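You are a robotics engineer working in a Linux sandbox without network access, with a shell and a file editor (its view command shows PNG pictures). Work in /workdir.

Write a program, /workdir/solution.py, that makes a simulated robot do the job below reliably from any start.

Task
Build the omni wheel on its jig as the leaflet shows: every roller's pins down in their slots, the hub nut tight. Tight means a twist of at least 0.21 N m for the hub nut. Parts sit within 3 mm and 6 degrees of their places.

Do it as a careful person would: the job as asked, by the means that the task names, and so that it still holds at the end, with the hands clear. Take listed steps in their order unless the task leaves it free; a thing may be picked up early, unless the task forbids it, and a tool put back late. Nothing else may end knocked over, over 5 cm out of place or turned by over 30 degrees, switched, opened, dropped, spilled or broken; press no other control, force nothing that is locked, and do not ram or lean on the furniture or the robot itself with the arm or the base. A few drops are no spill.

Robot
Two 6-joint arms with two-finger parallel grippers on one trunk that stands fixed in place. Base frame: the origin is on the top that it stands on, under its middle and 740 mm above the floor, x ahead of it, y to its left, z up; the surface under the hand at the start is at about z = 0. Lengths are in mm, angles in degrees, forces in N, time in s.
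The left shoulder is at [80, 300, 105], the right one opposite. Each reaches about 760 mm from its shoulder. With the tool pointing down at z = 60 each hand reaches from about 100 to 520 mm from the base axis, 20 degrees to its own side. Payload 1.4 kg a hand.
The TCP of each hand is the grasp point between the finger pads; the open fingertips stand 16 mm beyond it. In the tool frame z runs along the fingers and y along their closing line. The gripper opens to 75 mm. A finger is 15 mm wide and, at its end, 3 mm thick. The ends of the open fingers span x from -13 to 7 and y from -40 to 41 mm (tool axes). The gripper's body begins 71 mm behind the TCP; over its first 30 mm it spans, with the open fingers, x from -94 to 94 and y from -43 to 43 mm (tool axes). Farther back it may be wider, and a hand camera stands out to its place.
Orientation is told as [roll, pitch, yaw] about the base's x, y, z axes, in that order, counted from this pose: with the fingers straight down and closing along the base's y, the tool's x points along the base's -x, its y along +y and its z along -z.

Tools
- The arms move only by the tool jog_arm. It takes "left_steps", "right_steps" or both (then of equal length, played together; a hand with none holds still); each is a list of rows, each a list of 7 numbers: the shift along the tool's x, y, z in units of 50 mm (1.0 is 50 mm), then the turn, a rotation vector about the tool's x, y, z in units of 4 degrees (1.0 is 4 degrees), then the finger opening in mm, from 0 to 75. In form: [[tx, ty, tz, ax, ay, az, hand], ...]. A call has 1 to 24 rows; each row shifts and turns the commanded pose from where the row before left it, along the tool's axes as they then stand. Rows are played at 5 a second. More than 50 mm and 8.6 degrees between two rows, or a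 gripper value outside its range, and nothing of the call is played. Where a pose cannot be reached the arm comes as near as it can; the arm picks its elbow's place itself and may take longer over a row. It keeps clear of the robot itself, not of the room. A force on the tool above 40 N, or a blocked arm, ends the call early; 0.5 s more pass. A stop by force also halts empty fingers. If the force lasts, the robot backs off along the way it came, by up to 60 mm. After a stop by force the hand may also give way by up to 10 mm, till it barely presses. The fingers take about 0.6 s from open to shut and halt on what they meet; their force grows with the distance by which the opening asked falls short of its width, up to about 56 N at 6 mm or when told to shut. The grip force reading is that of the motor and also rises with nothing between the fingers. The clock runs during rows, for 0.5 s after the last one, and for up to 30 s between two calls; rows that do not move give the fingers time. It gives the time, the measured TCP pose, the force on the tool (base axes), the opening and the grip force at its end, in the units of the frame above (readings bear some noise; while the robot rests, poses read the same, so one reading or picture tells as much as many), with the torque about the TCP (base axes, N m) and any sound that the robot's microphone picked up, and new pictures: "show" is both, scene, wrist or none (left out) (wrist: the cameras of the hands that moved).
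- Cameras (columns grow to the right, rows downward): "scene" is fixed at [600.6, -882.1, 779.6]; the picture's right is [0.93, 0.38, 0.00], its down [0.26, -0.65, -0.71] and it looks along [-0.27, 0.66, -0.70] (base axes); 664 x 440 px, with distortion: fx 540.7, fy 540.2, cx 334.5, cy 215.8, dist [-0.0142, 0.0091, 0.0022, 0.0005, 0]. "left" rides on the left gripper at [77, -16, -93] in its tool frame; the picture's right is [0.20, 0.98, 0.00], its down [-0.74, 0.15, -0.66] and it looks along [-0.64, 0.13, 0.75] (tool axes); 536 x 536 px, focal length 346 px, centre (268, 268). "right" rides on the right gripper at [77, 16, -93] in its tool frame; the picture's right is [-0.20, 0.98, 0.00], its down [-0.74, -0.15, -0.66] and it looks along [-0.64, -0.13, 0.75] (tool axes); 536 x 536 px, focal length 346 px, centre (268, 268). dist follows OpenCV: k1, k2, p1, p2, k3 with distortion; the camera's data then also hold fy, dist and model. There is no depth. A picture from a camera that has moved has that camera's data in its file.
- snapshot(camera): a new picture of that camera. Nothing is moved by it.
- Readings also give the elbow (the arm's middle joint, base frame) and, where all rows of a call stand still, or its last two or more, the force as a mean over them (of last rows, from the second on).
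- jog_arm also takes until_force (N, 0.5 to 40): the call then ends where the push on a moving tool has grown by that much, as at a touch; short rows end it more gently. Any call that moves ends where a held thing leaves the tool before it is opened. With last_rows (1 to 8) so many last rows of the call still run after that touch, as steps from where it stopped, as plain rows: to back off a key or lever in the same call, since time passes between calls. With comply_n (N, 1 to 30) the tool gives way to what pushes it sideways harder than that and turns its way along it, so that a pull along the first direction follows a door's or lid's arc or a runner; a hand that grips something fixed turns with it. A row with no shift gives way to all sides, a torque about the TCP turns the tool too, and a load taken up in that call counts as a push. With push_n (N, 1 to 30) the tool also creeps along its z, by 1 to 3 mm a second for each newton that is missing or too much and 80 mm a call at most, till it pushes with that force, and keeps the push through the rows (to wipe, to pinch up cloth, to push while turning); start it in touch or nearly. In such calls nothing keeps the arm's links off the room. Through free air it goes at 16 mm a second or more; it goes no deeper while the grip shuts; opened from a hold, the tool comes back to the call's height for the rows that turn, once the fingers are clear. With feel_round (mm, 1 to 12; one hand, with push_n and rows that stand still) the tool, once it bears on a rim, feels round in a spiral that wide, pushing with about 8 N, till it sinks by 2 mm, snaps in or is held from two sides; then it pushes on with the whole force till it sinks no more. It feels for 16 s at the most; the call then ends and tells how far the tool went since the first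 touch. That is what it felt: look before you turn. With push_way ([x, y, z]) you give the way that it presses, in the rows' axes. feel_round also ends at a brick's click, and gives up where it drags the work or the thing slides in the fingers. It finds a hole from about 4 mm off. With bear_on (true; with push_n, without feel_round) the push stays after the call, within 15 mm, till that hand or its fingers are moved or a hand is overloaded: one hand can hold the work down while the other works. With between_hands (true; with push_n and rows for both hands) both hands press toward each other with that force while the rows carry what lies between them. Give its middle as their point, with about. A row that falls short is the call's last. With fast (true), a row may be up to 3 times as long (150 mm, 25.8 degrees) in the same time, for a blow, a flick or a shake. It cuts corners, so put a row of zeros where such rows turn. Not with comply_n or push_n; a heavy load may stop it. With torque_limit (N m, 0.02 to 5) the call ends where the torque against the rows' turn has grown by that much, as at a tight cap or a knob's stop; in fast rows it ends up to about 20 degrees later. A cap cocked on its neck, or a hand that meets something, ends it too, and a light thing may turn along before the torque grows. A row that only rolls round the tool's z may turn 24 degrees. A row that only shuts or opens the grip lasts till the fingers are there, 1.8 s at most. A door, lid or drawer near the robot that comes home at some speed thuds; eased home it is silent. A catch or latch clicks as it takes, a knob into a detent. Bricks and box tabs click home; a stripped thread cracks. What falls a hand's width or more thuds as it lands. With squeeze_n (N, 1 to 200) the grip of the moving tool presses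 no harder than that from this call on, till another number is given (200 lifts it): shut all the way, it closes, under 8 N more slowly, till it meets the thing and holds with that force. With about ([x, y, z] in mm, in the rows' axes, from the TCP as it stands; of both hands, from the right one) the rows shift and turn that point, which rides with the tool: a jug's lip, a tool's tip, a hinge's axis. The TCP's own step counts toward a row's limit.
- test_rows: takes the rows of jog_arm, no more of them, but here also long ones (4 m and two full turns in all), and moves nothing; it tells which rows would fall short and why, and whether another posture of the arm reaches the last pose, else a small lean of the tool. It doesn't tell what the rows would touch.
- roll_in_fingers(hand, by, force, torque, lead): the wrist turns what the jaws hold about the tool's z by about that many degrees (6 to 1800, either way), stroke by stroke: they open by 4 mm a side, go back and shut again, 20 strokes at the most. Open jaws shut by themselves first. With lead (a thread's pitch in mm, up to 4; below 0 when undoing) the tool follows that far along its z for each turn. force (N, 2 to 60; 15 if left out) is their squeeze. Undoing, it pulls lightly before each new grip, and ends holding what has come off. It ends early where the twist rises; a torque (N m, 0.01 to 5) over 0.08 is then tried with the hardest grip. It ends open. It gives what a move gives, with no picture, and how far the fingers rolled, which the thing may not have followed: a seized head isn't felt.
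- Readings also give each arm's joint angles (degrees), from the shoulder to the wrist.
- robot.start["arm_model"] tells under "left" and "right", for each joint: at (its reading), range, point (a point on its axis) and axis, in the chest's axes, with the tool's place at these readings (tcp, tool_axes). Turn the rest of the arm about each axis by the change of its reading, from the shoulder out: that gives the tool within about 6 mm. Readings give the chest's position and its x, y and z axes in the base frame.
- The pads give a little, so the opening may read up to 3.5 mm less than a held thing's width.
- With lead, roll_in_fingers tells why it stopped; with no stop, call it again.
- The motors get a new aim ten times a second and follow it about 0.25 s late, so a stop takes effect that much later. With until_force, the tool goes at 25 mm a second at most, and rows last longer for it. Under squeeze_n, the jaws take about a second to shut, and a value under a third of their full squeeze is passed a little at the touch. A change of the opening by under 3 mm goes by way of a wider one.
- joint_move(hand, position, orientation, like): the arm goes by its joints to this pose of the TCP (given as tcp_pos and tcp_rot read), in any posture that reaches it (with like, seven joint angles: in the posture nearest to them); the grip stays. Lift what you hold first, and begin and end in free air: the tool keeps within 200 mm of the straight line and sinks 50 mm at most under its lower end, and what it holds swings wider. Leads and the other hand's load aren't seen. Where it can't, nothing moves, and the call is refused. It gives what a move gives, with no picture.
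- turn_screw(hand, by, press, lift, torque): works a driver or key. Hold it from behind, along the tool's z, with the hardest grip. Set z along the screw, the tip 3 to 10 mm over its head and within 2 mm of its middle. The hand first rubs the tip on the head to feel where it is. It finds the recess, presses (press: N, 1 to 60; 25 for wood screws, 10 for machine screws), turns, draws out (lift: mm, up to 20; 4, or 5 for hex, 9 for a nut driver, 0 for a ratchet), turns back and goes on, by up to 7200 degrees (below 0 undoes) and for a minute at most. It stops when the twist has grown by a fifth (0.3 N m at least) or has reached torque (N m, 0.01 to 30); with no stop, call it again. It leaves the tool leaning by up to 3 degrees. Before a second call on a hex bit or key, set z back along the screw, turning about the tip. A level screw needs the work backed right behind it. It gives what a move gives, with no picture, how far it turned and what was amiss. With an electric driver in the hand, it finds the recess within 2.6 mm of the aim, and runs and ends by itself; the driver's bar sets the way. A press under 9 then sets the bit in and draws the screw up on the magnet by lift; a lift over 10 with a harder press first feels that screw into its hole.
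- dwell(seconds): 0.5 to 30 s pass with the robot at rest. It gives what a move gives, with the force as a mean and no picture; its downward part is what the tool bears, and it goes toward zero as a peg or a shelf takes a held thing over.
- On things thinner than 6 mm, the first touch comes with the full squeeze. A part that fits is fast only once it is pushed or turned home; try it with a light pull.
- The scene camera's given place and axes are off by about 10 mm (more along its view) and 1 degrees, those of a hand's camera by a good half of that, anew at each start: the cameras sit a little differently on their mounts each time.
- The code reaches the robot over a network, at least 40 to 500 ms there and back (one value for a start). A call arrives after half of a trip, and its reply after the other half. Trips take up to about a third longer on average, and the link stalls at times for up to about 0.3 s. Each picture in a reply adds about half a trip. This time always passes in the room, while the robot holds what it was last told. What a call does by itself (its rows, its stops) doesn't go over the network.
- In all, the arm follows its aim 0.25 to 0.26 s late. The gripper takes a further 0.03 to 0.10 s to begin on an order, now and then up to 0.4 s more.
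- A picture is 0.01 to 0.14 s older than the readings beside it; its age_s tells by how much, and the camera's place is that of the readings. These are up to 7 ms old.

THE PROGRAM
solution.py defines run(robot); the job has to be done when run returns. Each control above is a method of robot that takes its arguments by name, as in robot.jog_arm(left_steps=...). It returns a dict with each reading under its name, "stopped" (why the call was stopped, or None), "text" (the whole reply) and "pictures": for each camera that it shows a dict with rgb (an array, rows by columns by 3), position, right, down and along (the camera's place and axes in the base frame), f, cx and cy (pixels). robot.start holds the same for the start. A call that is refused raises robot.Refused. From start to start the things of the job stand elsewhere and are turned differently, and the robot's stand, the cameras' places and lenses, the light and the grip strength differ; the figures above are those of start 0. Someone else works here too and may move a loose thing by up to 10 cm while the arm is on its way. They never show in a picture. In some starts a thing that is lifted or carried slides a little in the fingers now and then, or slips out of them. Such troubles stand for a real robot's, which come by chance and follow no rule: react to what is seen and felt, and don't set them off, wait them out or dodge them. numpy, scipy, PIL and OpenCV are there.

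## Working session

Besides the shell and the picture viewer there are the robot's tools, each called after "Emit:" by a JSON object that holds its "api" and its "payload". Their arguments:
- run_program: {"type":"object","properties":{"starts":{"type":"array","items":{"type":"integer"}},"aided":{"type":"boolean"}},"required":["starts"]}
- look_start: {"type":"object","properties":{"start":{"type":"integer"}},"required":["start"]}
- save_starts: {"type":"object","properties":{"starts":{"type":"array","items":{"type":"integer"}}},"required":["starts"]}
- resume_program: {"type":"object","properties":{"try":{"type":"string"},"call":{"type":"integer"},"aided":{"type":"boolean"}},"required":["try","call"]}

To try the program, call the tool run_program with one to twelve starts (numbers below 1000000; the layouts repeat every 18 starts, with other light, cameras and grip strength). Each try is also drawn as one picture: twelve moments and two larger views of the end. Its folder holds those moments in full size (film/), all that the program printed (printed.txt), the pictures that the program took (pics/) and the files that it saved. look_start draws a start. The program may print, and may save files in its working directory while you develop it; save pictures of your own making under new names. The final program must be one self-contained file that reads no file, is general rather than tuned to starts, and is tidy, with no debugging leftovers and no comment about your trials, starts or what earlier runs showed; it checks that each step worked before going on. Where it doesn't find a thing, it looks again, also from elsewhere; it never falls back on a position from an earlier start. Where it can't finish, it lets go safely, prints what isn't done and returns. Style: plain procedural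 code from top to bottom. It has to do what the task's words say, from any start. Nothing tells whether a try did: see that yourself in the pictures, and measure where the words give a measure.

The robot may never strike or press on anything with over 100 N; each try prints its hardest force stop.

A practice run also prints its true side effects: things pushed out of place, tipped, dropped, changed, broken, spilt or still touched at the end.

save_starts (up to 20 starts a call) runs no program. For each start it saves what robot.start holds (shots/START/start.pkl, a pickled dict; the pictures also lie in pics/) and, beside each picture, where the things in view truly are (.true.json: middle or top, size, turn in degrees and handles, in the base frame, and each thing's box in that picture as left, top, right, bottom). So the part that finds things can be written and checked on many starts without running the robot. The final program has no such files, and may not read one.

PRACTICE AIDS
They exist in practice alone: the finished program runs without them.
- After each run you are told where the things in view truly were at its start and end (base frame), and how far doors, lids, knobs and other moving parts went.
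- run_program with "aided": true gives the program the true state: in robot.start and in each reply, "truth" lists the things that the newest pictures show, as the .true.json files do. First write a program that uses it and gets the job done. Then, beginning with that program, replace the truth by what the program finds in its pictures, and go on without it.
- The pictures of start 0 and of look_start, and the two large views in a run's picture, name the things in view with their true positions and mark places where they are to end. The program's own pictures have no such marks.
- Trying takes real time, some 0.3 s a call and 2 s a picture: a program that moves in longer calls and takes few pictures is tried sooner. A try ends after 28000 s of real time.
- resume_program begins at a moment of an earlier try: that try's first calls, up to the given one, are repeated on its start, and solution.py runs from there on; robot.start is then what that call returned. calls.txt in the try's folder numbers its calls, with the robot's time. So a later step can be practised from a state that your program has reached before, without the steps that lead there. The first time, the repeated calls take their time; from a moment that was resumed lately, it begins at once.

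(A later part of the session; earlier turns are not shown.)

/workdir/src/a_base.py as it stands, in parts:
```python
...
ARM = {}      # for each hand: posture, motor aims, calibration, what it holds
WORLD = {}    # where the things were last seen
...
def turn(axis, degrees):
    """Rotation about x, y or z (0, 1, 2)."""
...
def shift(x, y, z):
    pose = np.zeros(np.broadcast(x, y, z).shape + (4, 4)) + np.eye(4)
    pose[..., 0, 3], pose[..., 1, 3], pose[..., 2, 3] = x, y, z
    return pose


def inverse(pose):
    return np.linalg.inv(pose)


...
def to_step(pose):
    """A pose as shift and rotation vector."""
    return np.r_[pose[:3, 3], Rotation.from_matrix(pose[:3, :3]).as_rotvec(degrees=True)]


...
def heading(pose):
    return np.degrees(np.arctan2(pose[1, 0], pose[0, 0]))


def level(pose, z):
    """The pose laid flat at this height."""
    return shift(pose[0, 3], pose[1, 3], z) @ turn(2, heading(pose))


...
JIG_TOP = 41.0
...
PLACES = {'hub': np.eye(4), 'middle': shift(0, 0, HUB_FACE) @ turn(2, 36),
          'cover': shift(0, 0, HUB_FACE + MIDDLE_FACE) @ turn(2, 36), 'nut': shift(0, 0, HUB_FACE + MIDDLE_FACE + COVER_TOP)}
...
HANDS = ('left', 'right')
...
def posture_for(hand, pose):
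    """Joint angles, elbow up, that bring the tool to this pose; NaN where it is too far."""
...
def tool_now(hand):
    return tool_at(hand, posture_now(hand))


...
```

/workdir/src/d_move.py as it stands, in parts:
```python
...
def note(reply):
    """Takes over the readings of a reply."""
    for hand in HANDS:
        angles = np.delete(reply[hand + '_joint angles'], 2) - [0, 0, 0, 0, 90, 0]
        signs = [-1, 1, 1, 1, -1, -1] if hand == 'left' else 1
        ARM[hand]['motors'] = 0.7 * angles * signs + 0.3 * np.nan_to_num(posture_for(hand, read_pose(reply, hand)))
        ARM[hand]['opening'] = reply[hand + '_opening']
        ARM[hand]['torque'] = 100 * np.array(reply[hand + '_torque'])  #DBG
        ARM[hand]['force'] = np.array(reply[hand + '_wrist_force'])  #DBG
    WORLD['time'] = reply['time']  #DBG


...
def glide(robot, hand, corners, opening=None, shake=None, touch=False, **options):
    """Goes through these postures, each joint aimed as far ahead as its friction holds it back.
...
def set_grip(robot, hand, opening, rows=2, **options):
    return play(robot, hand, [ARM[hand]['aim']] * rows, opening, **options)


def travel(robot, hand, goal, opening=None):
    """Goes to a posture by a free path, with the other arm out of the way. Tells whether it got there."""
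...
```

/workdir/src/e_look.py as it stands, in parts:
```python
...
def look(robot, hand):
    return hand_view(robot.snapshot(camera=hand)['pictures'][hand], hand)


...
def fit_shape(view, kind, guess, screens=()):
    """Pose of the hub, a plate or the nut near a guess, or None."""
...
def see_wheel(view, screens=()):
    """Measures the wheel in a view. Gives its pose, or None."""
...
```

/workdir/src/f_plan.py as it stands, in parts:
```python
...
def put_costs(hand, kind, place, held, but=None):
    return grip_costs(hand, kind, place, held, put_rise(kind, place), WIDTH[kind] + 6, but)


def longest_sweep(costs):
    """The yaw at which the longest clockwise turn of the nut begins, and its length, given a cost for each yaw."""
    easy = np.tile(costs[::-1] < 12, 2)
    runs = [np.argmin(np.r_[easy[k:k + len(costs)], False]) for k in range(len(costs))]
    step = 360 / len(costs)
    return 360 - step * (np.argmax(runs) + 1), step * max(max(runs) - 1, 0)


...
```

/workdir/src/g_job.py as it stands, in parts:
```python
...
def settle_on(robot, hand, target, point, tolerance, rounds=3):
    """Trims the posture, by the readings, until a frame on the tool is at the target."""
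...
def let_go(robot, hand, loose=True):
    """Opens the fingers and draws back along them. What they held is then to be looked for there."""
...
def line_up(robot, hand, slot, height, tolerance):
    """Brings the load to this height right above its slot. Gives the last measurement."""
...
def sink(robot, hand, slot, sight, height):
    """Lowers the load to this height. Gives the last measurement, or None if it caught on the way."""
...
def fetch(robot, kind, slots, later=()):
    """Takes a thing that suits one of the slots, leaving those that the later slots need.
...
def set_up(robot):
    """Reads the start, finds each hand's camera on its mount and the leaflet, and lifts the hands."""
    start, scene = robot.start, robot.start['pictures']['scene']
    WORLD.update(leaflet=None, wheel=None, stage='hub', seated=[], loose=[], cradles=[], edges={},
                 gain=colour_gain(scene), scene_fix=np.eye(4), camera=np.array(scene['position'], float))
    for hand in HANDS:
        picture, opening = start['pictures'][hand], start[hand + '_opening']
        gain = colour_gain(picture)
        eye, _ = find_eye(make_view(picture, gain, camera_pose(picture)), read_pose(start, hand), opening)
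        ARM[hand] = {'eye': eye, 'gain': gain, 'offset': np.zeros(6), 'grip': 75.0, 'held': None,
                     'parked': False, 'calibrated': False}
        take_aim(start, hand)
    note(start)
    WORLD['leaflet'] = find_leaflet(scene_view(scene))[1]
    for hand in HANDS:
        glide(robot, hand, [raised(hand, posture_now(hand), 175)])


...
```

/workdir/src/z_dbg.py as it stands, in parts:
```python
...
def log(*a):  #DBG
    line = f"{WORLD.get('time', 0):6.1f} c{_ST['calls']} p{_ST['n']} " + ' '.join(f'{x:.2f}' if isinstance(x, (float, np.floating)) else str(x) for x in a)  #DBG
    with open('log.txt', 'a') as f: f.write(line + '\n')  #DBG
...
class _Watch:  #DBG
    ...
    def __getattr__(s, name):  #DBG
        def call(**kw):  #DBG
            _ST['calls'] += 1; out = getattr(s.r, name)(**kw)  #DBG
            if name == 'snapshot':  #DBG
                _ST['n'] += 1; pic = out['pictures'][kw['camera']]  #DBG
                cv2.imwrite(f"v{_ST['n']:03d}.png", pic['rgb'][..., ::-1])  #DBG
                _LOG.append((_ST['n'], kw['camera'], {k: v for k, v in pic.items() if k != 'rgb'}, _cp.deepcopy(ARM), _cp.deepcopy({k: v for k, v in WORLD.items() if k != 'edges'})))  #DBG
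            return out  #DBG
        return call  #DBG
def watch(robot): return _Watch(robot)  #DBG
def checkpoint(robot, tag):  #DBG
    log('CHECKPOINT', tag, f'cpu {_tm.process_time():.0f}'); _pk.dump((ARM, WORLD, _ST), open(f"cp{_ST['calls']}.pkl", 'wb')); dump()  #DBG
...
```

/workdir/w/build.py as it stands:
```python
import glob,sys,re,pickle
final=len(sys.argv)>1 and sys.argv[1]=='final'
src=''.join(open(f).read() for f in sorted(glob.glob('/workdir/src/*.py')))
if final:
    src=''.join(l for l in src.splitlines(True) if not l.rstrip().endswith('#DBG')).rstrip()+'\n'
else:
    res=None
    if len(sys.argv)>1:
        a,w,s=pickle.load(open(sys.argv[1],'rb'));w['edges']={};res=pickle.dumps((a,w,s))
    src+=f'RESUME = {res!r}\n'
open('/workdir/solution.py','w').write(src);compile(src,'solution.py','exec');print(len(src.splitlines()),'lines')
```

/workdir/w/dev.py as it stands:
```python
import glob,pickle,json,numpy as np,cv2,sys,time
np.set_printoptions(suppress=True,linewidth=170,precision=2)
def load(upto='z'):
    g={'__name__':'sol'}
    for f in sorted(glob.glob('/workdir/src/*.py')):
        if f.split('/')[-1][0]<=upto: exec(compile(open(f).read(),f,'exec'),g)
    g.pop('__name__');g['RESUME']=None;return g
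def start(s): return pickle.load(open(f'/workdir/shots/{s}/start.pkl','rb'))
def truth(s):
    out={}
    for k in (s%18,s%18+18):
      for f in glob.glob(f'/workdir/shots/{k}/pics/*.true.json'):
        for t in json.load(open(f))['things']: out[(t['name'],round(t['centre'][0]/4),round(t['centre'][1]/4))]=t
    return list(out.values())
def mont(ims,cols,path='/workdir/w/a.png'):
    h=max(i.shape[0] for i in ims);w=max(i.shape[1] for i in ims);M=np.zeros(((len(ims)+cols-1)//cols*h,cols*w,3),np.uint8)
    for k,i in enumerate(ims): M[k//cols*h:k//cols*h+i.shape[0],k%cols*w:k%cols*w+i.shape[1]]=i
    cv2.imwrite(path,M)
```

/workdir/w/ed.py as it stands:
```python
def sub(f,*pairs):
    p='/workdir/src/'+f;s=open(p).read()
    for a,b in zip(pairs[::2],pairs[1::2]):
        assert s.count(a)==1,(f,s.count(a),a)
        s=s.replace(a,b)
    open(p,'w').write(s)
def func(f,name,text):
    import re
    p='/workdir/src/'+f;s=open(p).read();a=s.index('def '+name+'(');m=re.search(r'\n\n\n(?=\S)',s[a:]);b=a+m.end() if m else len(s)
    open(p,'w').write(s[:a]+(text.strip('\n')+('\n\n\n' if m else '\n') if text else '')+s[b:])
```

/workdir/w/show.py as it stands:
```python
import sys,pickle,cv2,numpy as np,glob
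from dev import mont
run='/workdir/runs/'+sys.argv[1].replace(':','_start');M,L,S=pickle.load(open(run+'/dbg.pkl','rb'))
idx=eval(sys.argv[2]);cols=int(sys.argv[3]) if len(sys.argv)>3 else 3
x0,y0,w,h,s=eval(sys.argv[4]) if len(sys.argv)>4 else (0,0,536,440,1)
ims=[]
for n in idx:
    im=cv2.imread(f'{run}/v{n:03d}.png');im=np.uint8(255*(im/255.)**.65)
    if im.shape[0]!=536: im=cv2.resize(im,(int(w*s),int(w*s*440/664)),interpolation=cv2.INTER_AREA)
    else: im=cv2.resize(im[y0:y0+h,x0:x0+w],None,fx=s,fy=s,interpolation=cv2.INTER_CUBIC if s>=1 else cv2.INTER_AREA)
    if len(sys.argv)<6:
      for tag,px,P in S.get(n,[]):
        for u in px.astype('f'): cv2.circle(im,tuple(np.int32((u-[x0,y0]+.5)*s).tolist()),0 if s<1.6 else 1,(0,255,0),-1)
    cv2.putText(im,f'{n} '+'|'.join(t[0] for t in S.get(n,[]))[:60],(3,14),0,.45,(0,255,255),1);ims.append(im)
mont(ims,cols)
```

```bash
cd /workdir; cat runs/012_start0/log.txt | cut -c1-220
```

```text
 638.1 c386 p164 CHECKPOINT cover cpu 1
 638.1 c386 p164 travel right [  7.0  34.0  65.0  65.0  -2.0 102.0] 2
 644.0 c389 p165 PLAN cover 4.97 [ 581.5 -185.2    1.4] 0
 644.0 c389 p165 travel right [14.0 13.0 88.0 71.0 -1.0 98.0] 2
 648.0 c391 p166 travel right [ 11.0  55.0  37.0  70.0  -9.0 -24.0] 2
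 653.4 c393 p167 take cover [-11.4   6.3  44.5  -0.1  -0.1  -0.1] at [ 580.0 -186.7    0.2] [ 0.0 -0.0  1.0]
 655.8 c395 p168 take cover [-8.3  2.8 19.2 -0.0 -0.1 -0.1] at [ 580.3 -186.7    0.1] [ 0.0 -0.0  1.0]
 663.2 c399 p168 take settled [-0.1  0.0 -1.4  0.4 -0.7 -0.0]
 667.1 c402 p169 held 34.70 [-0.1 -0.2  1.9 -0.7  0.5 -0.0]
 667.1 c402 p169 travel right [ 22.0  19.0  77.0  65.0  -7.0 -17.0] 3
 670.8 c403 p169  line up 42.10 0
 670.8 c404 p170    miss [ 1.5 -0.7 45.0  0.0 -0.2  0.2] held True [ 7.3 -0.2 24.9] wheel [ 422.8 -142.3    0.4    0.2   -0.2   28.6] [-0.6 -0.6 -0.1] 34.70
 674.1 c406 p171    miss [ 0.1  0.1 39.7  0.6  0.6  0.2] held True [ 7.3 -0.3 25.0] wheel [ 423.1 -143.3    0.2    0.1   -0.2   28.5] [-1.3 -0.8 -1.2] 34.70
 677.2 c408 p172    miss [ 0.1 -0.5 42.0  0.2  0.4 -0.1] held True [ 7.3 -0.2 24.9] wheel [ 423.0 -142.6    0.2    0.2   -0.2   28.5] [ 0.6  0.6 -1.0] 34.70
 680.8 c409 p172   sink 28.10 1
 680.8 c410 p173    miss [-1.0  0.9 26.3  0.1  0.2  0.1] held True [ 7.4 -0.2 24.9] wheel [ 422.8 -143.5   -0.0    0.1   -0.1   28.4] [-0.5 -0.8  0.0] 34.70
 680.8 c410 p173  line up 11 0
 680.8 c411 p174    miss [-1.0  0.9 26.3  0.1  0.2  0.1] held True [ 7.3 -0.2 24.8] wheel [ 422.7 -143.5   -0.0    0.1   -0.1   28.4] [-0.5 -0.8  0.0] 34.70
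 683.7 c413 p175    miss [-0.3  0.5 10.6  0.1  0.1  0.0] held True [ 7.4 -0.2 24.8] wheel [ 422.7 -143.5   -0.0    0.1   -0.1   28.4] [-0.6 -0.3  0.2] 34.70
 686.8 c414 p175   sink 0 1
 686.8 c415 p176    miss [-0.3 -0.1  3.3  1.2  2.5  0.4] held True [ 7.8 -0.3 24.6] wheel [ 422.7 -143.5   -0.0    0.1   -0.1   28.4] [-1.2  0.4  2.5] 34.70
 690.0 c416 p176   sink 0 1.50
 690.0 c417 p177    miss [-0.1 -0.4  3.4  1.2  2.5  0.2] held True [ 7.8 -0.3 24.6] wheel [ 422.7 -143.5   -0.0    0.1   -0.1   28.4] [-1.0 -0.4  1.6] 34.70
 693.1 c418 p177   sink 0 2
 693.1 c419 p178    miss [0.3 0.1 3.4 1.2 2.5 0.3] held True [ 7.8 -0.3 24.6] wheel [ 422.7 -143.5   -0.0    0.1   -0.1   28.4] [-0.6 -0.6  1.0] 34.70
 693.1 c419 p178  line up 11 0.70
 693.1 c420 p179    miss [ 0.3  0.1  3.4  1.3  2.5 -0.4] held True [ 7.8 -0.2 24.5] wheel [ 422.7 -143.5   -0.0    0.1   -0.1   28.4] [-0.6 -0.6  1.0] 34.70
 695.6 c422 p180    miss [-0.6 -0.3  8.4 -0.1  0.1 -0.1] held True [ 7.8 -0.3 24.6] wheel [ 422.7 -143.5   -0.0    0.1   -0.1   28.4] [-0.1  0.3 -0.2] 34.70
 698.6 c424 p181    miss [ 0.3 -0.4 11.7 -0.4 -0.4  0.1] held True [ 7.8 -0.3 24.7] wheel [ 422.7 -143.5   -0.0    0.1   -0.1   28.4] [ 0.1  0.7 -0.7] 34.70
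 701.7 c425 p181   sink 0 1
 701.7 c426 p182    miss [1.1 0.1 1.4 0.5 0.2 1.0] held True [ 7.7 -0.2 24.6] wheel [ 422.7 -143.5   -0.0    0.1   -0.1   28.4] [0.6 1.1 0.9] 34.70
 705.7 c429 p183 PLATE [ 423.6 -143.3    0.6    0.2   -0.2   29.3]
 705.7 c429 p183 CHECKPOINT nut cpu 4
 705.7 c429 p183 travel right [ -4.0  41.0  52.0  70.0  -2.0 102.0] 2
 711.6 c431 p184 PLAN nut 7.55 [ 623.1 -288.5   -5.6] 0
 711.6 c431 p184 travel right [ 1.0 53.0 43.0 59.0  1.0  1.0] 1
 716.5 c433 p185 take nut [-17.7  -1.5  40.6   0.3   0.1  -0.1] at [ 622.5 -286.6   -2.3] [-0.0 -0.0  1.0]
 719.0 c435 p186 take nut [-8.3 -1.3 18.1  0.1 -0.1 -0.0] at [ 622.3 -285.5   -1.3] [-0.0 -0.0  1.0]
 724.7 c438 p186 take settled [ 0.6  0.0 -0.1  0.5 -0.3  0.1]
 728.7 c441 p187 held 28.90 [-1.1 -0.5  0.2 -0.6  1.2 -0.0]
 728.7 c441 p187 CHECKPOINT nutheld cpu 5
 728.7 c441 p187 sweep 60.00 144.00 [0.7 1.1 1.4 1.7 1.9 2.1 inf inf inf inf inf inf inf inf inf inf inf inf inf inf inf inf inf 5.0 2.1 1.9 1.6 1.3 1.0 0.6]
 728.7 c441 p187 travel right [ 18.0  23.0  72.0  76.0 -25.0 -69.0] 3
 734.0 c443 p188    miss [-2.5 -2.2 24.5 -0.1  0.6 -0.7] held True [ 8.3 -0.4 19.3] wheel [ 423.2 -143.1    0.3    0.1   -0.0   29.6] [ 0.0  0.0 -0.3] 28.90
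 737.1 c445 p189    miss [-0.6  0.2 18.6  1.4  0.3  0.2] held True [ 8.3 -0.3 19.3] wheel [ 422.8 -143.3    0.1    0.1    0.1   29.5] [ 0.5  0.6 -1.1] 28.90
 740.3 c447 p190    miss [-0.1  0.3 20.1  1.1  0.1  0.1] held True [ 8.4 -0.4 19.2] wheel [ 423.1 -143.1    0.0    0.0    0.0   29.6] [-0.2  0.5 -0.8] 28.90
 743.4 c449 p191    miss [ 0.3  0.1 17.3  1.6  0.2  0.0] held True [ 8.4 -0.3 19.1] wheel [ 423.1 -142.9    0.1    0.1    0.0   29.6] [ 0.5 -0.3 -0.8] 28.90
 746.6 c451 p192    miss [ 0.1  0.3 15.8  1.7  0.3  0.1] held True [ 8.6 -0.4 18.9] wheel [ 423.0 -142.9   -0.1    0.1    0.0   29.6] [ 0.5  0.1 -0.8] 28.90
 749.9 c453 p193    miss [ 0.3 -0.4 13.2  2.2  0.3  0.1] held True [ 8.7 -0.3 18.8] wheel [ 423.1 -144.0    0.3    0.0    0.0   29.5] [1.3 0.7 1.4] 28.90
 756.0 c454 p193 turned 0 [ 1.0 -2.0 -1.0]
 756.0 c455 p194    miss [ 0.8 -0.2  6.7 -0.4  0.8  2.3] held True [ 8.5 -0.4 19.0] wheel [ 423.8 -142.4    1.0   -0.6   -0.2   27.3] [-0.2 -0.1 -0.7] 28.90
 763.5 c458 p195 free [ 0.7 -0.3  6.6 -0.4  1.4  2.3]
 766.0 c460 p196    miss [ 0.6 -0.3  6.7 -0.3  1.5  2.3] held True [13.6 -0.5 22.9] wheel [ 423.1 -144.5   -0.1    0.1    0.0   27.1] [-0.6 -0.2 -0.4] 28.70
 772.0 c461 p196 turned 1 [-1.0  7.0  4.0]
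 772.0 c462 p197    miss [ 0.6 -0.1  6.2  0.0  1.0  1.3] held True [13.9 -0.6 22.6] wheel [ 423.4 -141.6    0.8   -0.0   -0.4   26.3] [ 1.4 -0.2  4.0] 28.70
 780.5 c466 p198 free [ 0.9 -0.3  6.0 -0.3  1.5  1.0]
 782.9 c468 p199    miss [ 0.6 -0.3  6.2 -0.4  1.4  1.4] held True [14.4 -0.6 23.4] wheel [ 423.5 -144.5    0.3    0.1   -0.1   26.0] [0.0 0.4 0.2] 28.70
 788.9 c469 p199 turned 2 [-7.0  6.0  3.0]
 788.9 c470 p200    miss [ 0.5 -0.1  5.8  0.5  0.9  0.7] held True [14.9 -0.5 23.1] wheel [ 423.5 -142.2    0.8    0.4   -0.7   25.7] [-0.1 -0.9  1.0] 28.60
 797.3 c474 p201 free [ 0.5 -0.1  5.7  0.5  1.3  0.3]
 799.5 c476 p202    miss [ 0.4 -0.0  5.8 -0.0  1.4  0.4] held True [14.8 -0.1 25.0] wheel [ 423.0 -144.6   -0.2    0.1   -0.0   25.6] [ 0.3 -0.8  0.3] 28.70
 805.5 c477 p202 turned 3 [-3.0 12.0  1.0]
 805.5 c478 p203    miss [ 1.0 -0.1  5.0  0.8  0.9  0.7] held True [15.1 -0.1 25.3] wheel [ 423.9 -142.7    0.5   -0.0   -0.4   25.3] [ 1.1 -0.4  0.6] 28.40
 813.9 c482 p204 free [ 1.0 -0.1  5.0  0.2  1.2  0.6]
 816.6 c484 p205    miss [ 0.6 -0.1  5.2  0.3  1.2  0.6] held True [14.9 -0.1 25.1] wheel [ 423.2 -144.3    0.0    0.0   -0.0   25.1] [ 0.5 -0.4  0.2] 28.10
 823.5 c486 p205 turned 4 [-2.0  4.0  3.0]
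 823.5 c487 p206    miss [ 1.1 -0.1  4.5  0.7  0.9  0.8] held True [14.8  0.0 25.2] wheel [ 423.8 -142.1    0.8   -0.1   -0.4   25.1] [-0.4 -0.5  1.4] 28.10
 831.8 c491 p207 free [ 0.9 -0.1  4.6  0.2  1.1  0.2]
 834.4 c493 p208    miss [ 0.6 -0.2  4.8  0.2  1.2  0.1] held True [14.3 -0.2 26.5] wheel [ 423.3 -144.5   -0.0    0.1   -0.0   24.9] [-0.1  0.6  0.4] 28.10
 834.4 c493 p208 CHECKPOINT end cpu 10
```

View /workdir/runs/012_start0/film.png

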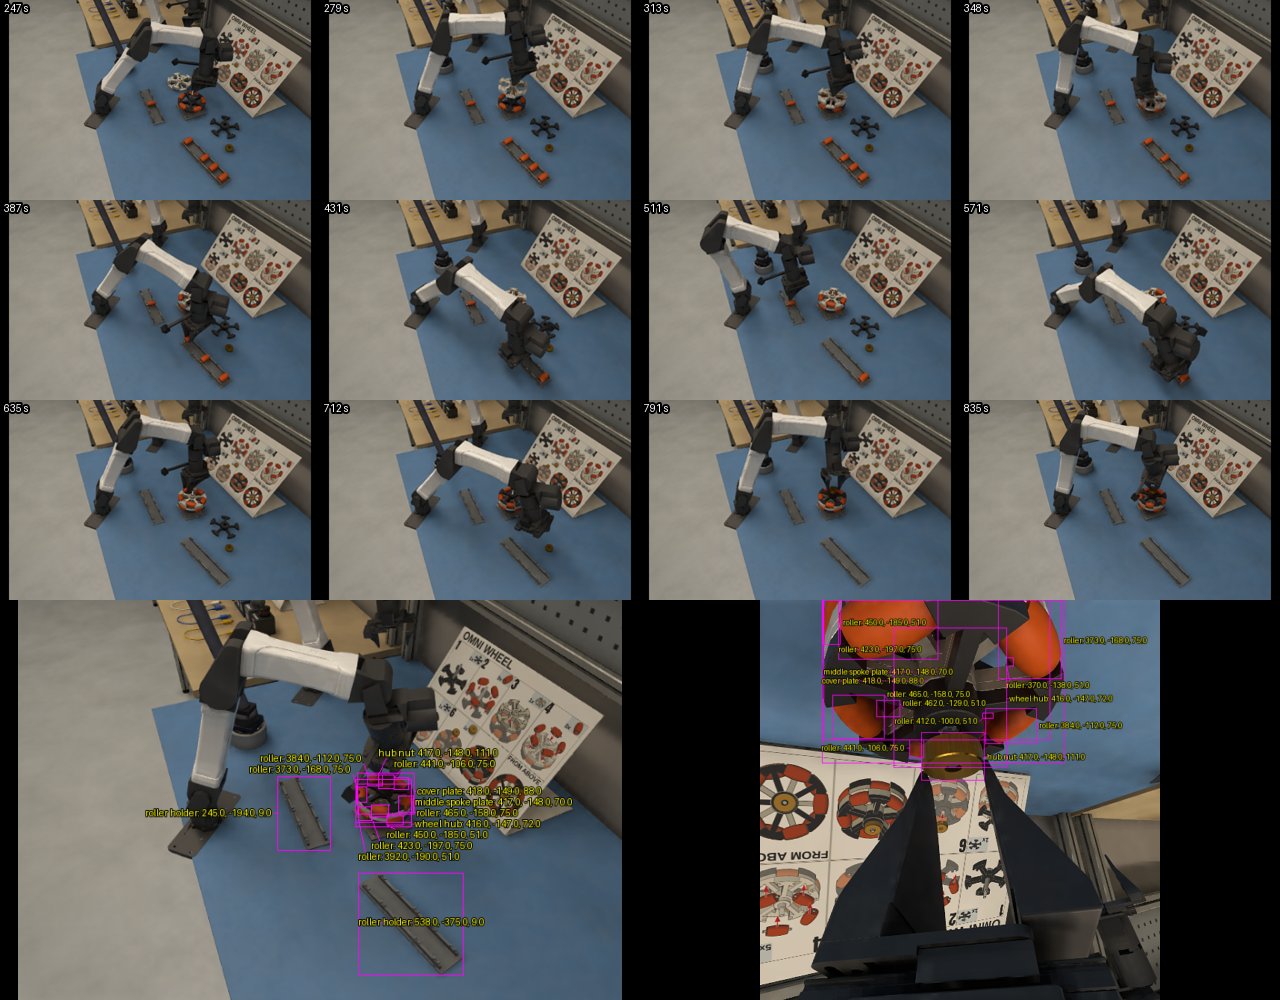

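```bash
cd /workdir/w; python3 show.py 012:0 "[185,186,187,188,193,194,195,196,207]" 3 "(100,60,336,336,1.3)"
```

```text
(no output)
```

View /workdir/w/a.png

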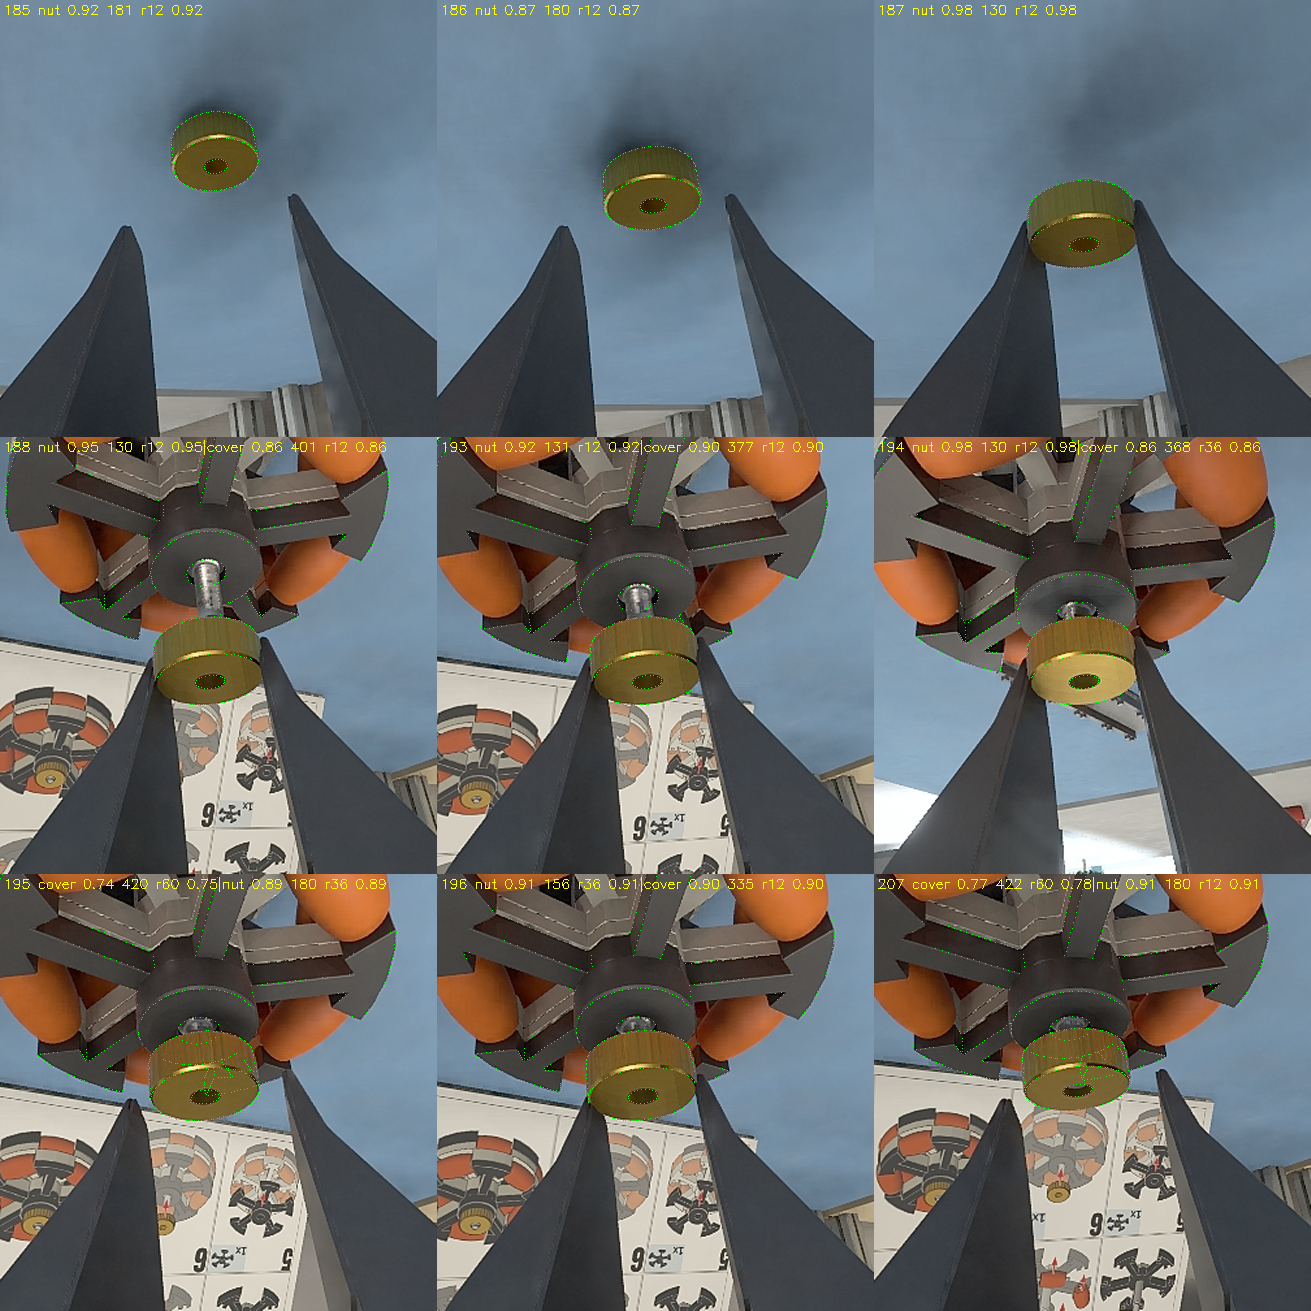

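```bash
cd /workdir/w; cat > e1.py <<'EOF'
from ed import *
sub('d_move.py',"""        ARM[hand]['torque'] = 100 * np.array(reply[hand + '_torque'])  #DBG
        ARM[hand]['force'] = np.array(reply[hand + '_wrist_force'])  #DBG
""","""        ARM[hand]['force'], ARM[hand]['torque'] = np.array(reply[hand + '_wrist_force']), np.array(reply[hand + '_torque'])
""")
sub('g_job.py',"""edges={},
""","""edges={},
""","""    for hand in HANDS:
        picture, opening""","""    WORLD['seen by'] = None
    for hand in HANDS:
        picture, opening""")
sub('z_dbg.py',"""                _ST['n'] += 1; pic""","""                _ST['truth'] = out.get('truth')  #DBG
                _ST['n'] += 1; pic""","def watch(robot)","""def true(name): return [(t['centre'], t['yaw']) for t in (_ST.get('truth') or []) if t['name'] == name] if isinstance(_ST.get('truth'), list) else str(_ST.get('truth'))[:300]  #DBG
def watch(robot)""")
func('g_job.py','add_nut','''
def see_nut(robot, hand, height):
    """How far above the cover the nut sits on the shaft, or None."""
    view = look(robot, hand)
    guess = PLACES['nut'] @ shift(0, 0, height)
    see_wheel(view, [('nut', WORLD['last seen'] @ guess)])
    nut = fit_shape(view, 'nut', WORLD['last seen'] @ guess)
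    miss = None if nut is None else to_step(inverse(WORLD['last seen'] @ PLACES['nut']) @ nut)
    log('nut', miss, 'wheel', to_step(WORLD['last seen']), true('hub nut'), true('wheel hub'))  #DBG
    return miss[2] if nut is not None and np.hypot(*miss[:2]) < 4 else None


def twist(hand, nut):
    """The torque with which the hand turns the nut clockwise, in N m."""
    lever = (tool_now(hand) - nut)[:3, 3] / 1000
    return (ARM[hand]['torque'] + np.cross(lever, ARM[hand]['force']))[2]


def add_nut(robot):
    checkpoint(robot, 'nut')  #DBG
    fetched = None
    while not fetched:
        fetched = fetch(robot, 'nut', [PLACES['nut']])
    hand = fetched[0]
    arm, slot = ARM[hand], PLACES['nut']
    point = arm['held']['pose']
    cost = put_costs(hand, 'nut', WORLD['wheel'] @ slot, point[None])[1][0]
    first, span = longest_sweep(cost)
    log('sweep', first, span, cost)  #DBG
    slot = slot @ turn(2, first)
    travel(robot, hand, posture_for(hand, WORLD['wheel'] @ slot @ shift(0, 0, 24.5) @ inverse(point)))
    sight = line_up(robot, hand, slot, 21.5, 0.4)
    for h in (14, 7):
        sight = sink(robot, hand, slot, sight, h)
    height, point, drift = sight[2][2], sight[1], np.zeros(3)
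    angles = np.linspace(0, span, int(span / 7.2) + 2)
    tight = False
    for n in range(24):
        nut = level(WORLD['last seen'] @ slot, (WORLD['last seen'] @ slot)[2, 3] + height)
        poses = shift(*np.outer(drift, angles / span)) @ nut @ turn(2, -angles) @ inverse(point)
        if tight:
            for squeeze in (15, 20, 30):
                set_grip(robot, hand, 0, squeeze_n=squeeze)
                for k in range(14):
                    a = (squeeze > 15) * 42 + (squeeze > 20) * 42 + 3 * k + 3
                    glide(robot, hand, [posture_for(hand, shift(*drift * a / span) @ nut @ shift(0, 0, -1.5) @ turn(2, -a) @ inverse(point))], touch=True)
                    look(robot, hand)
                    log('step', squeeze, a, heading(inverse(nut) @ tool_now(hand) @ point), 'twist', twist(hand, nut), arm['torque'] * 100, arm['force'], arm['opening'], true('hub nut'), true('wheel hub'))
                    if twist(hand, nut) > 0.9:
                        break
            let_go(robot, hand, loose=False)
            see_nut(robot, hand, height)
            return
        glide(robot, hand, list(posture_for(hand, shift(0, 0, -1.5) @ poses))[1:], touch=True)
        log('turned', n, twist(hand, nut), arm['torque'] * 100, arm['force'], arm['opening'], to_step(inverse(poses[-1] @ point) @ tool_now(hand) @ point))  #DBG
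        tight = twist(hand, nut) > 0.2
        set_grip(robot, hand, 42, 3)
        arm['held'] = None
        if n == 0:
            before = WORLD['last seen']
            see_nut(robot, hand, height)
            drift = ((WORLD['last seen'] - before) @ [0, 0, JIG_TOP, 1])[:3]
            WORLD['last seen'] = before
        glide(robot, hand, list(posture_for(hand, poses))[-2::-1])
        height = see_nut(robot, hand, height)
        nut = level(WORLD['last seen'] @ slot, (WORLD['last seen'] @ slot)[2, 3] + height)
        settle_on(robot, hand, nut, point, 1.3, 2)
        log('regrip', to_step(inverse(nut) @ tool_now(hand) @ point))  #DBG
        set_grip(robot, hand, 0, squeeze_n=12)
        arm['held'] = {'kind': 'nut', 'pose': point}
        checkpoint(robot, 'stroke')  #DBG
''')
EOF
python3 e1.py; cd ..; python3 w/build.py runs/012_start0/cp429.pkl
```

```text
1649 lines
```

Emit:
{"api": "resume_program", "payload": {"try": "012_start0", "call": 429, "aided": true}}

```text
start 0: the program crashed; ended at 1007 s after 132 calls; force stops 0; side effects: none; picture: runs/013_start0/film.png
truly, at the start (base frame, mm): middle spoke plate middle [311.0, -1.0, 16.0], turned 127.0 degrees; cover plate middle [575.0, -194.0, 10.0], turned -48.0 degrees; roller middle [183.0, -127.0, 16.0], turned -47.0 degrees; roller middle [215.0, -161.0, 16.0], turned -47.0 degrees; roller middle [246.0, -195.0, 16.0], turned -47.0 degrees; roller middle [277.0, -229.0, 16.0], turned -47.0 degrees; roller middle [308.0, -262.0, 16.0], turned -47.0 degrees; roller middle [463.0, -328.0, 16.0], turned -32.0 degrees; roller middle [502.0, -352.0, 16.0], turned -32.0 degrees; roller middle [541.0, -376.0, 16.0], turned -32.0 degrees; roller middle [580.0, -400.0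, 16.0], turned -32.0 degrees; roller middle [619.0, -425.0, 16.0], turned -32.0 degrees; hub nut middle [614.0, -293.0, 8.0], turned 165.0 degrees; wheel hub middle [416.0, -147.0, 72.0], turned -45.0 degrees; roller holder middle [541.0, -376.0, 9.0], turned -32.0 degrees; roller holder middle [246.0, -195.0, 9.0], turned -47.0 degrees
truly, at the end (base frame, mm): middle spoke plate middle [417.0, -148.0, 70.0], turned 96.0 degrees; cover plate middle [418.0, -150.0, 88.0], turned -48.0 degrees; roller middle [413.0, -100.0, 51.0], turned -85.0 degrees; roller middle [450.0, -185.0, 51.0], turned -49.0 degrees; roller middle [442.0, -106.0, 75.0], turned -120.0 degrees; roller middle [462.0, -129.0, 51.0], turned 23.0 degrees; roller middle [369.0, -137.0, 51.0], turned -13.0 degrees; roller middle [422.0, -197.0, 75.0], turned -84.0 degrees; roller middle [392.0, -190.0, 51.0], turned 59.0 degrees; roller middle [465.0, -158.0, 75.0], turned -12.0 degrees; roller middle [372.0, -168.0, 75.0], turned 24.0 degrees; roller middle [384.0, -112.0, 75.0], turned 132.0 degrees; hub nut middle [417.0, -148.0, 105.0], turned -85.0 degrees; wheel hub middle [416.0, -147.0, 72.0], turned -49.0 degrees; roller holder middle [245.0, -194.0, 9.0], turned -47.0 degrees; roller holder middle [538.0, -375.0, 9.0], turned -32.0 degrees
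Traceback (most recent call last):
  File "solution.py", line 1647, in run
    _run(robot); checkpoint(robot, 'end')  #DBG
    ~~~~^^^^^^^
  File "solution.py", line 1607, in run
    add_nut(robot)
    ~~~~~~~^^^^^^^
  File "solution.py", line 1573, in add_nut
    nut = level(WORLD['last seen'] @ slot, (WORLD['last seen'] @ slot)[2, 3] + height)
                                           ~~~~~~~~~~~~~~~~~~~~~~~~~~~~~~~~~~^~~~~~~~
TypeError: unsupported operand type(s) for +: 'float' and 'NoneType'
```

```bash
cd /workdir; cat runs/013_start0/log.txt | cut -c1-230 | grep -v CHECKP; ls runs/013_start0/cp*
```

```text
 705.7 c429 p183 travel right [ -4.0  41.0  52.0  70.0  -2.0 102.0] 2
 711.4 c431 p184 PLAN nut 7.55 [ 623.2 -289.1   -5.6] 0
 711.4 c431 p184 travel right [ 1.0 53.0 43.0 59.0  1.0  1.0] 1
 716.2 c433 p185 take nut [-16.9  -2.5  40.7   0.2   0.0  -0.1] at [ 622.7 -286.2   -1.5] [-0.0 -0.0  1.0]
 718.7 c435 p186 take nut [-9.6  0.3 18.0  0.0  0.3  0.1] at [ 622.6 -286.5   -1.3] [-0.0 -0.0  1.0]
 721.0 c436 p186 take settled [-0.3 -0.5  1.4  0.0 -0.0  0.0]
 724.9 c439 p187 held 28.70 [-0.6 -0.4 -1.2 -0.3  1.0  0.0]
 724.9 c439 p187 sweep 60.00 144.00 [0.2 0.6 0.9 1.2 1.5 1.6 inf inf inf inf inf inf inf inf inf inf inf inf inf inf inf inf inf 6.4 1.6 1.5 1.2 0.9 0.5 0.2]
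 724.9 c439 p187 travel right [ 18.0  23.0  72.0  76.0 -25.0 -69.0] 3
 730.2 c441 p188    miss [-4.1  0.7 21.7  0.3  0.7 -0.5] held True [ 8.3 -0.2 21.0] wheel [ 423.2 -143.0    0.1    0.2    0.0   29.5] [-0.5 -0.3 -1.7] 28.70
 733.3 c443 p189    miss [-0.2  0.3 20.6 -0.0 -0.3  0.1] held True [ 8.3 -0.3 20.9] wheel [ 423.2 -143.1    0.3    0.2   -0.0   29.4] [ 1.1  0.1 -0.3] 28.70
 736.5 c444 p189   sink 14 1
 736.5 c445 p190    miss [-0.3  0.1 16.4  0.9 -0.1  0.1] held True [ 8.8 -0.2 20.3] wheel [ 423.2 -143.9   -0.1    0.1    0.1   29.3] [-0.8 -0.1 -0.7] 28.70
 739.7 c446 p190   sink 14 1.50
 739.7 c447 p191    miss [ 0.6  0.4 12.3  1.6 -0.2  0.2] held True [ 8.7 -0.2 20.5] wheel [ 423.7 -143.6    0.2    0.1   -0.0   29.3] [-0.6  0.6 -1.2] 28.70
 742.8 c448 p191   sink 7 1
 742.8 c449 p192    miss [ 1.0 -0.3  6.7 -0.1  1.2 -0.2] held True [ 8.6 -0.6 20.7] wheel [ 422.1 -143.0    0.7    0.9    0.9   29.6] [ 0.5  0.0 -0.6] 28.70
 749.8 c451 p192 turned 0 0.04 [-5.0  4.0  4.0] [-0.8 -0.5 -0.7] 28.70 [-0.5  0.3 -0.5  0.1  0.0  0.4]
 751.3 c453 p193 nut [-0.1 -0.7  6.3  1.0  0.6 -0.0] wheel [ 424.2 -142.4    0.7   -0.0   -0.4   27.5] [([417.0, -149.0, 112.0], 111.0)] [([416.0, -147.0, 72.0], -47.0)]
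 758.1 c456 p194 nut [ 0.5  0.8  6.2 -1.1  0.8 -0.0] wheel [ 423.1 -144.4   -0.2    0.1    0.1   27.4] [([417.0, -149.0, 112.0], 111.0)] [([416.0, -147.0, 72.0], -47.0)]
 760.2 c457 p194 regrip [ 1.3 -0.2  1.1  0.6  0.1  0.3]
 768.8 c460 p194 turned 1 0.00 [-3.0  1.0  0.0] [-0.4 -1.6 -1.1] 29.60 [-1.1 -0.1  1.2  0.2 -0.0  0.5]
 776.9 c464 p195 nut [ 0.8  0.9  5.6 -1.3  0.5  0.0] wheel [ 423.4 -144.1    0.2    0.1   -0.0   27.2] [([417.0, -148.0, 112.0], -33.0)] [([416.0, -147.0, 72.0], -47.0)]
 776.9 c464 p195 regrip [-0.0  1.1  1.7 -0.2  0.0  0.4]
 785.7 c467 p195 turned 2 -0.00 [-3.0  8.0  0.0] [ 0.9 -0.4  0.3] 29.90 [-1.3 -0.7  1.5  0.1  0.5  0.2]
 793.7 c471 p196 nut [ 0.6  1.1  5.2 -0.8  0.9 -0.0] wheel [ 423.4 -144.7    0.1    0.1    0.0   26.5] [([417.0, -148.0, 111.0], -176.0)] [([416.0, -147.0, 72.0], -47.0)]
 795.8 c472 p196 regrip [ 0.7 -0.1  0.2  0.2 -0.0  0.3]
 804.4 c475 p196 turned 3 -0.03 [-1.0  3.0 -3.0] [-0.4  0.1  0.4] 28.60 [ 0.2 -0.4  0.5  0.2  0.3  0.2]
 812.6 c479 p197 nut [ 0.7  1.1  4.6 -1.1  0.7  0.0] wheel [ 423.0 -144.2   -0.0    0.1    0.0   26.1] [([417.0, -149.0, 111.0], 47.0)] [([416.0, -147.0, 72.0], -48.0)]
 812.6 c479 p197 regrip [-0.7 -0.5  1.1  0.1 -0.2  0.4]
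 821.5 c482 p197 turned 4 0.04 [-5.0  4.0  4.0] [0.5 0.4 1.6] 28.90 [-1.1 -0.9  0.8  0.0  0.4  0.5]
 829.5 c486 p198 nut [ 0.6  0.9  4.3 -1.0  0.8  0.0] wheel [ 423.2 -144.6   -0.2    0.2    0.1   25.7] [([417.0, -148.0, 110.0], -98.0)] [([416.0, -147.0, 72.0], -48.0)]
 829.5 c486 p198 regrip [-0.3  1.2  1.3 -0.0 -0.0  0.3]
 838.6 c489 p198 turned 5 0.04 [-3.0 10.0  4.0] [-0.3 -0.1  0.8] 29.40 [-2.0 -0.3  2.0  0.4  0.3  0.4]
 846.6 c493 p199 nut [ 0.7  1.1  3.7 -1.1  0.7 -0.0] wheel [ 423.1 -144.2   -0.1    0.1    0.0   25.5] [([417.0, -148.0, 110.0], 118.0)] [([416.0, -147.0, 72.0], -49.0)]
 846.6 c493 p199 regrip [-0.8  0.7  0.8  0.1  0.1  0.2]
 855.4 c496 p199 turned 6 0.03 [-2.0  4.0  3.0] [-0.4 -0.2 -0.1] 29.50 [-1.2 -0.7  1.1  0.3  0.5  0.5]
 863.3 c500 p200 nut [ 1.8  2.6  2.1  1.3 -0.0 -0.0] wheel [ 423.7 -145.0    0.0    0.1   -0.0   25.0] [([417.0, -149.0, 109.0], -25.0)] [([416.0, -147.0, 72.0], -49.0)]
 865.6 c501 p200 regrip [ 0.7 -0.2 -0.0  0.0  0.5  0.3]
 873.9 c504 p200 turned 7 0.01 [-1.0 -2.0  2.0] [ 1.0  0.7 -0.2] 29.00 [-2.4 -0.5 -0.2  0.0  0.6  0.4]
 881.8 c508 p201 nut [ 0.8  1.2  2.6 -1.1  0.6 -0.0] wheel [ 423.7 -144.9    0.1    0.2   -0.0   24.7] [([417.0, -148.0, 109.0], -165.0)] [([416.0, -147.0, 72.0], -49.0)]
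 881.8 c508 p201 regrip [-1.2  0.2  0.7 -0.1 -0.2  0.1]
 890.8 c511 p201 turned 8 0.05 [4.0 3.0 5.0] [-0.3  0.6  0.3] 29.20 [-3.8 -0.8  0.6 -0.0  1.0  0.7]
 898.9 c515 p202 nut [ 1.1  1.6  1.7  0.8 -0.6 -0.0] wheel [ 423.4 -144.9   -0.1    0.1    0.0   24.6] [([417.0, -148.0, 108.0], 50.0)] [([416.0, -147.0, 72.0], -49.0)]
 902.7 c517 p202 regrip [ 0.9  0.1  0.1  0.5 -0.3  0.1]
 911.2 c520 p202 turned 9 0.01 [0.0 6.0 1.0] [ 0.1 -0.7 -1.0] 29.30 [-1.6 -0.7 -0.2  0.1  0.6  0.3]
 919.2 c524 p203 nut [0.7 1.5 1.5 0.4 1.4 0.0] wheel [ 423.2 -144.9   -0.2    0.1    0.0   24.7] [([417.0, -148.0, 108.0], -94.0)] [([416.0, -147.0, 72.0], -49.0)]
 919.2 c524 p203 regrip [-0.0 -0.7  0.8  0.0 -0.1 -0.1]
 928.0 c527 p203 turned 10 0.04 [2.0 1.0 4.0] [1.1 0.1 0.2] 29.50 [-1.9 -0.3  0.6  0.1  0.5  0.6]
 935.9 c531 p204 nut [ 1.7  2.4  0.2  1.0 -0.7  0.0] wheel [ 423.3 -144.3    0.2    0.1    0.0   24.8] [([417.0, -148.0, 107.0], 124.0)] [([416.0, -147.0, 72.0], -49.0)]
 938.2 c532 p204 regrip [-0.4 -0.4  1.7  0.1 -0.1  0.0]
 947.0 c535 p204 turned 11 0.03 [1.0 0.0 3.0] [-0.4  1.3  1.3] 28.70 [-2.0 -0.6  1.9  0.1  0.7  0.6]
 954.9 c539 p205 nut [ 1.8  2.4 -0.2  0.9  0.6  0.0] wheel [ 423.4 -144.7    0.1    0.1   -0.0   24.7] [([417.0, -148.0, 107.0], -15.0)] [([416.0, -147.0, 72.0], -49.0)]
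 954.9 c539 p205 regrip [ 0.2  0.4  0.4 -0.0 -0.1 -0.2]
 964.0 c542 p205 turned 12 0.01 [ 2.0 -4.0  1.0] [ 0.1  0.5 -0.2] 28.70 [-1.0 -0.5  0.7 -0.0  0.7  0.4]
 972.0 c546 p206 nut [ 2.1  2.9 -1.0  1.3 -0.5  0.0] wheel [ 423.5 -144.7    0.2    0.1   -0.0   24.7] [([417.0, -148.0, 106.0], -159.0)] [([416.0, -147.0, 72.0], -49.0)]
 974.0 c547 p206 regrip [ 0.4 -0.2  0.6  0.1 -0.3  0.3]
 982.4 c550 p206 turned 13 0.03 [0.0 5.0 3.0] [-0.3  1.1 -0.2] 29.20 [-1.7 -0.6  0.6 -0.1  0.5  0.3]
 990.3 c554 p207 nut [ 1.6  2.3 -1.2  0.9 -0.8  0.0] wheel [ 422.7 -143.6    0.1    0.1    0.0   24.9] [([417.0, -148.0, 106.0], 57.0)] [([416.0, -147.0, 72.0], -49.0)]
 990.3 c554 p207 regrip [-0.7 -0.9  1.4 -0.2 -0.1 -0.1]
 999.0 c557 p207 turned 14 0.03 [ 3.0 -3.0  3.0] [ 0.3  0.6 -0.4] 29.40 [-1.7 -0.6  0.9 -0.2  0.7  0.3]
1006.9 c561 p208 nut [ 2.4  3.3 -2.2  0.7 -1.3 -0.0] wheel [ 423.1 -144.3    0.1    0.1   -0.0   24.7] [([417.0, -148.0, 105.0], -85.0)] [([416.0, -147.0, 72.0], -49.0)]
runs/013_start0/cp429.pkl
runs/013_start0/cp458.pkl
runs/013_start0/cp465.pkl
runs/013_start0/cp473.pkl
runs/013_start0/cp480.pkl
runs/013_start0/cp487.pkl
runs/013_start0/cp494.pkl
runs/013_start0/cp502.pkl
runs/013_start0/cp509.pkl
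runs/013_start0/cp518.pkl
runs/013_start0/cp525.pkl
runs/013_start0/cp533.pkl
runs/013_start0/cp540.pkl
runs/013_start0/cp548.pkl
runs/013_start0/cp555.pkl
```

```bash
cd /workdir/w; python3 show.py 013:0 "[194,203,207,208]" 2 "(180,140,180,180,3)"; cp a.png a1.png;  python3 show.py 013:0 "[194,203,207,208]" 4 "(180,140,180,180,1.5)" x; python3 -c "
import cv2,numpy as np
cv2.imwrite('a.png',np.vstack([cv2.imread('a1.png'),cv2.imread('a.png')]))"
```

```text
(no output)
```

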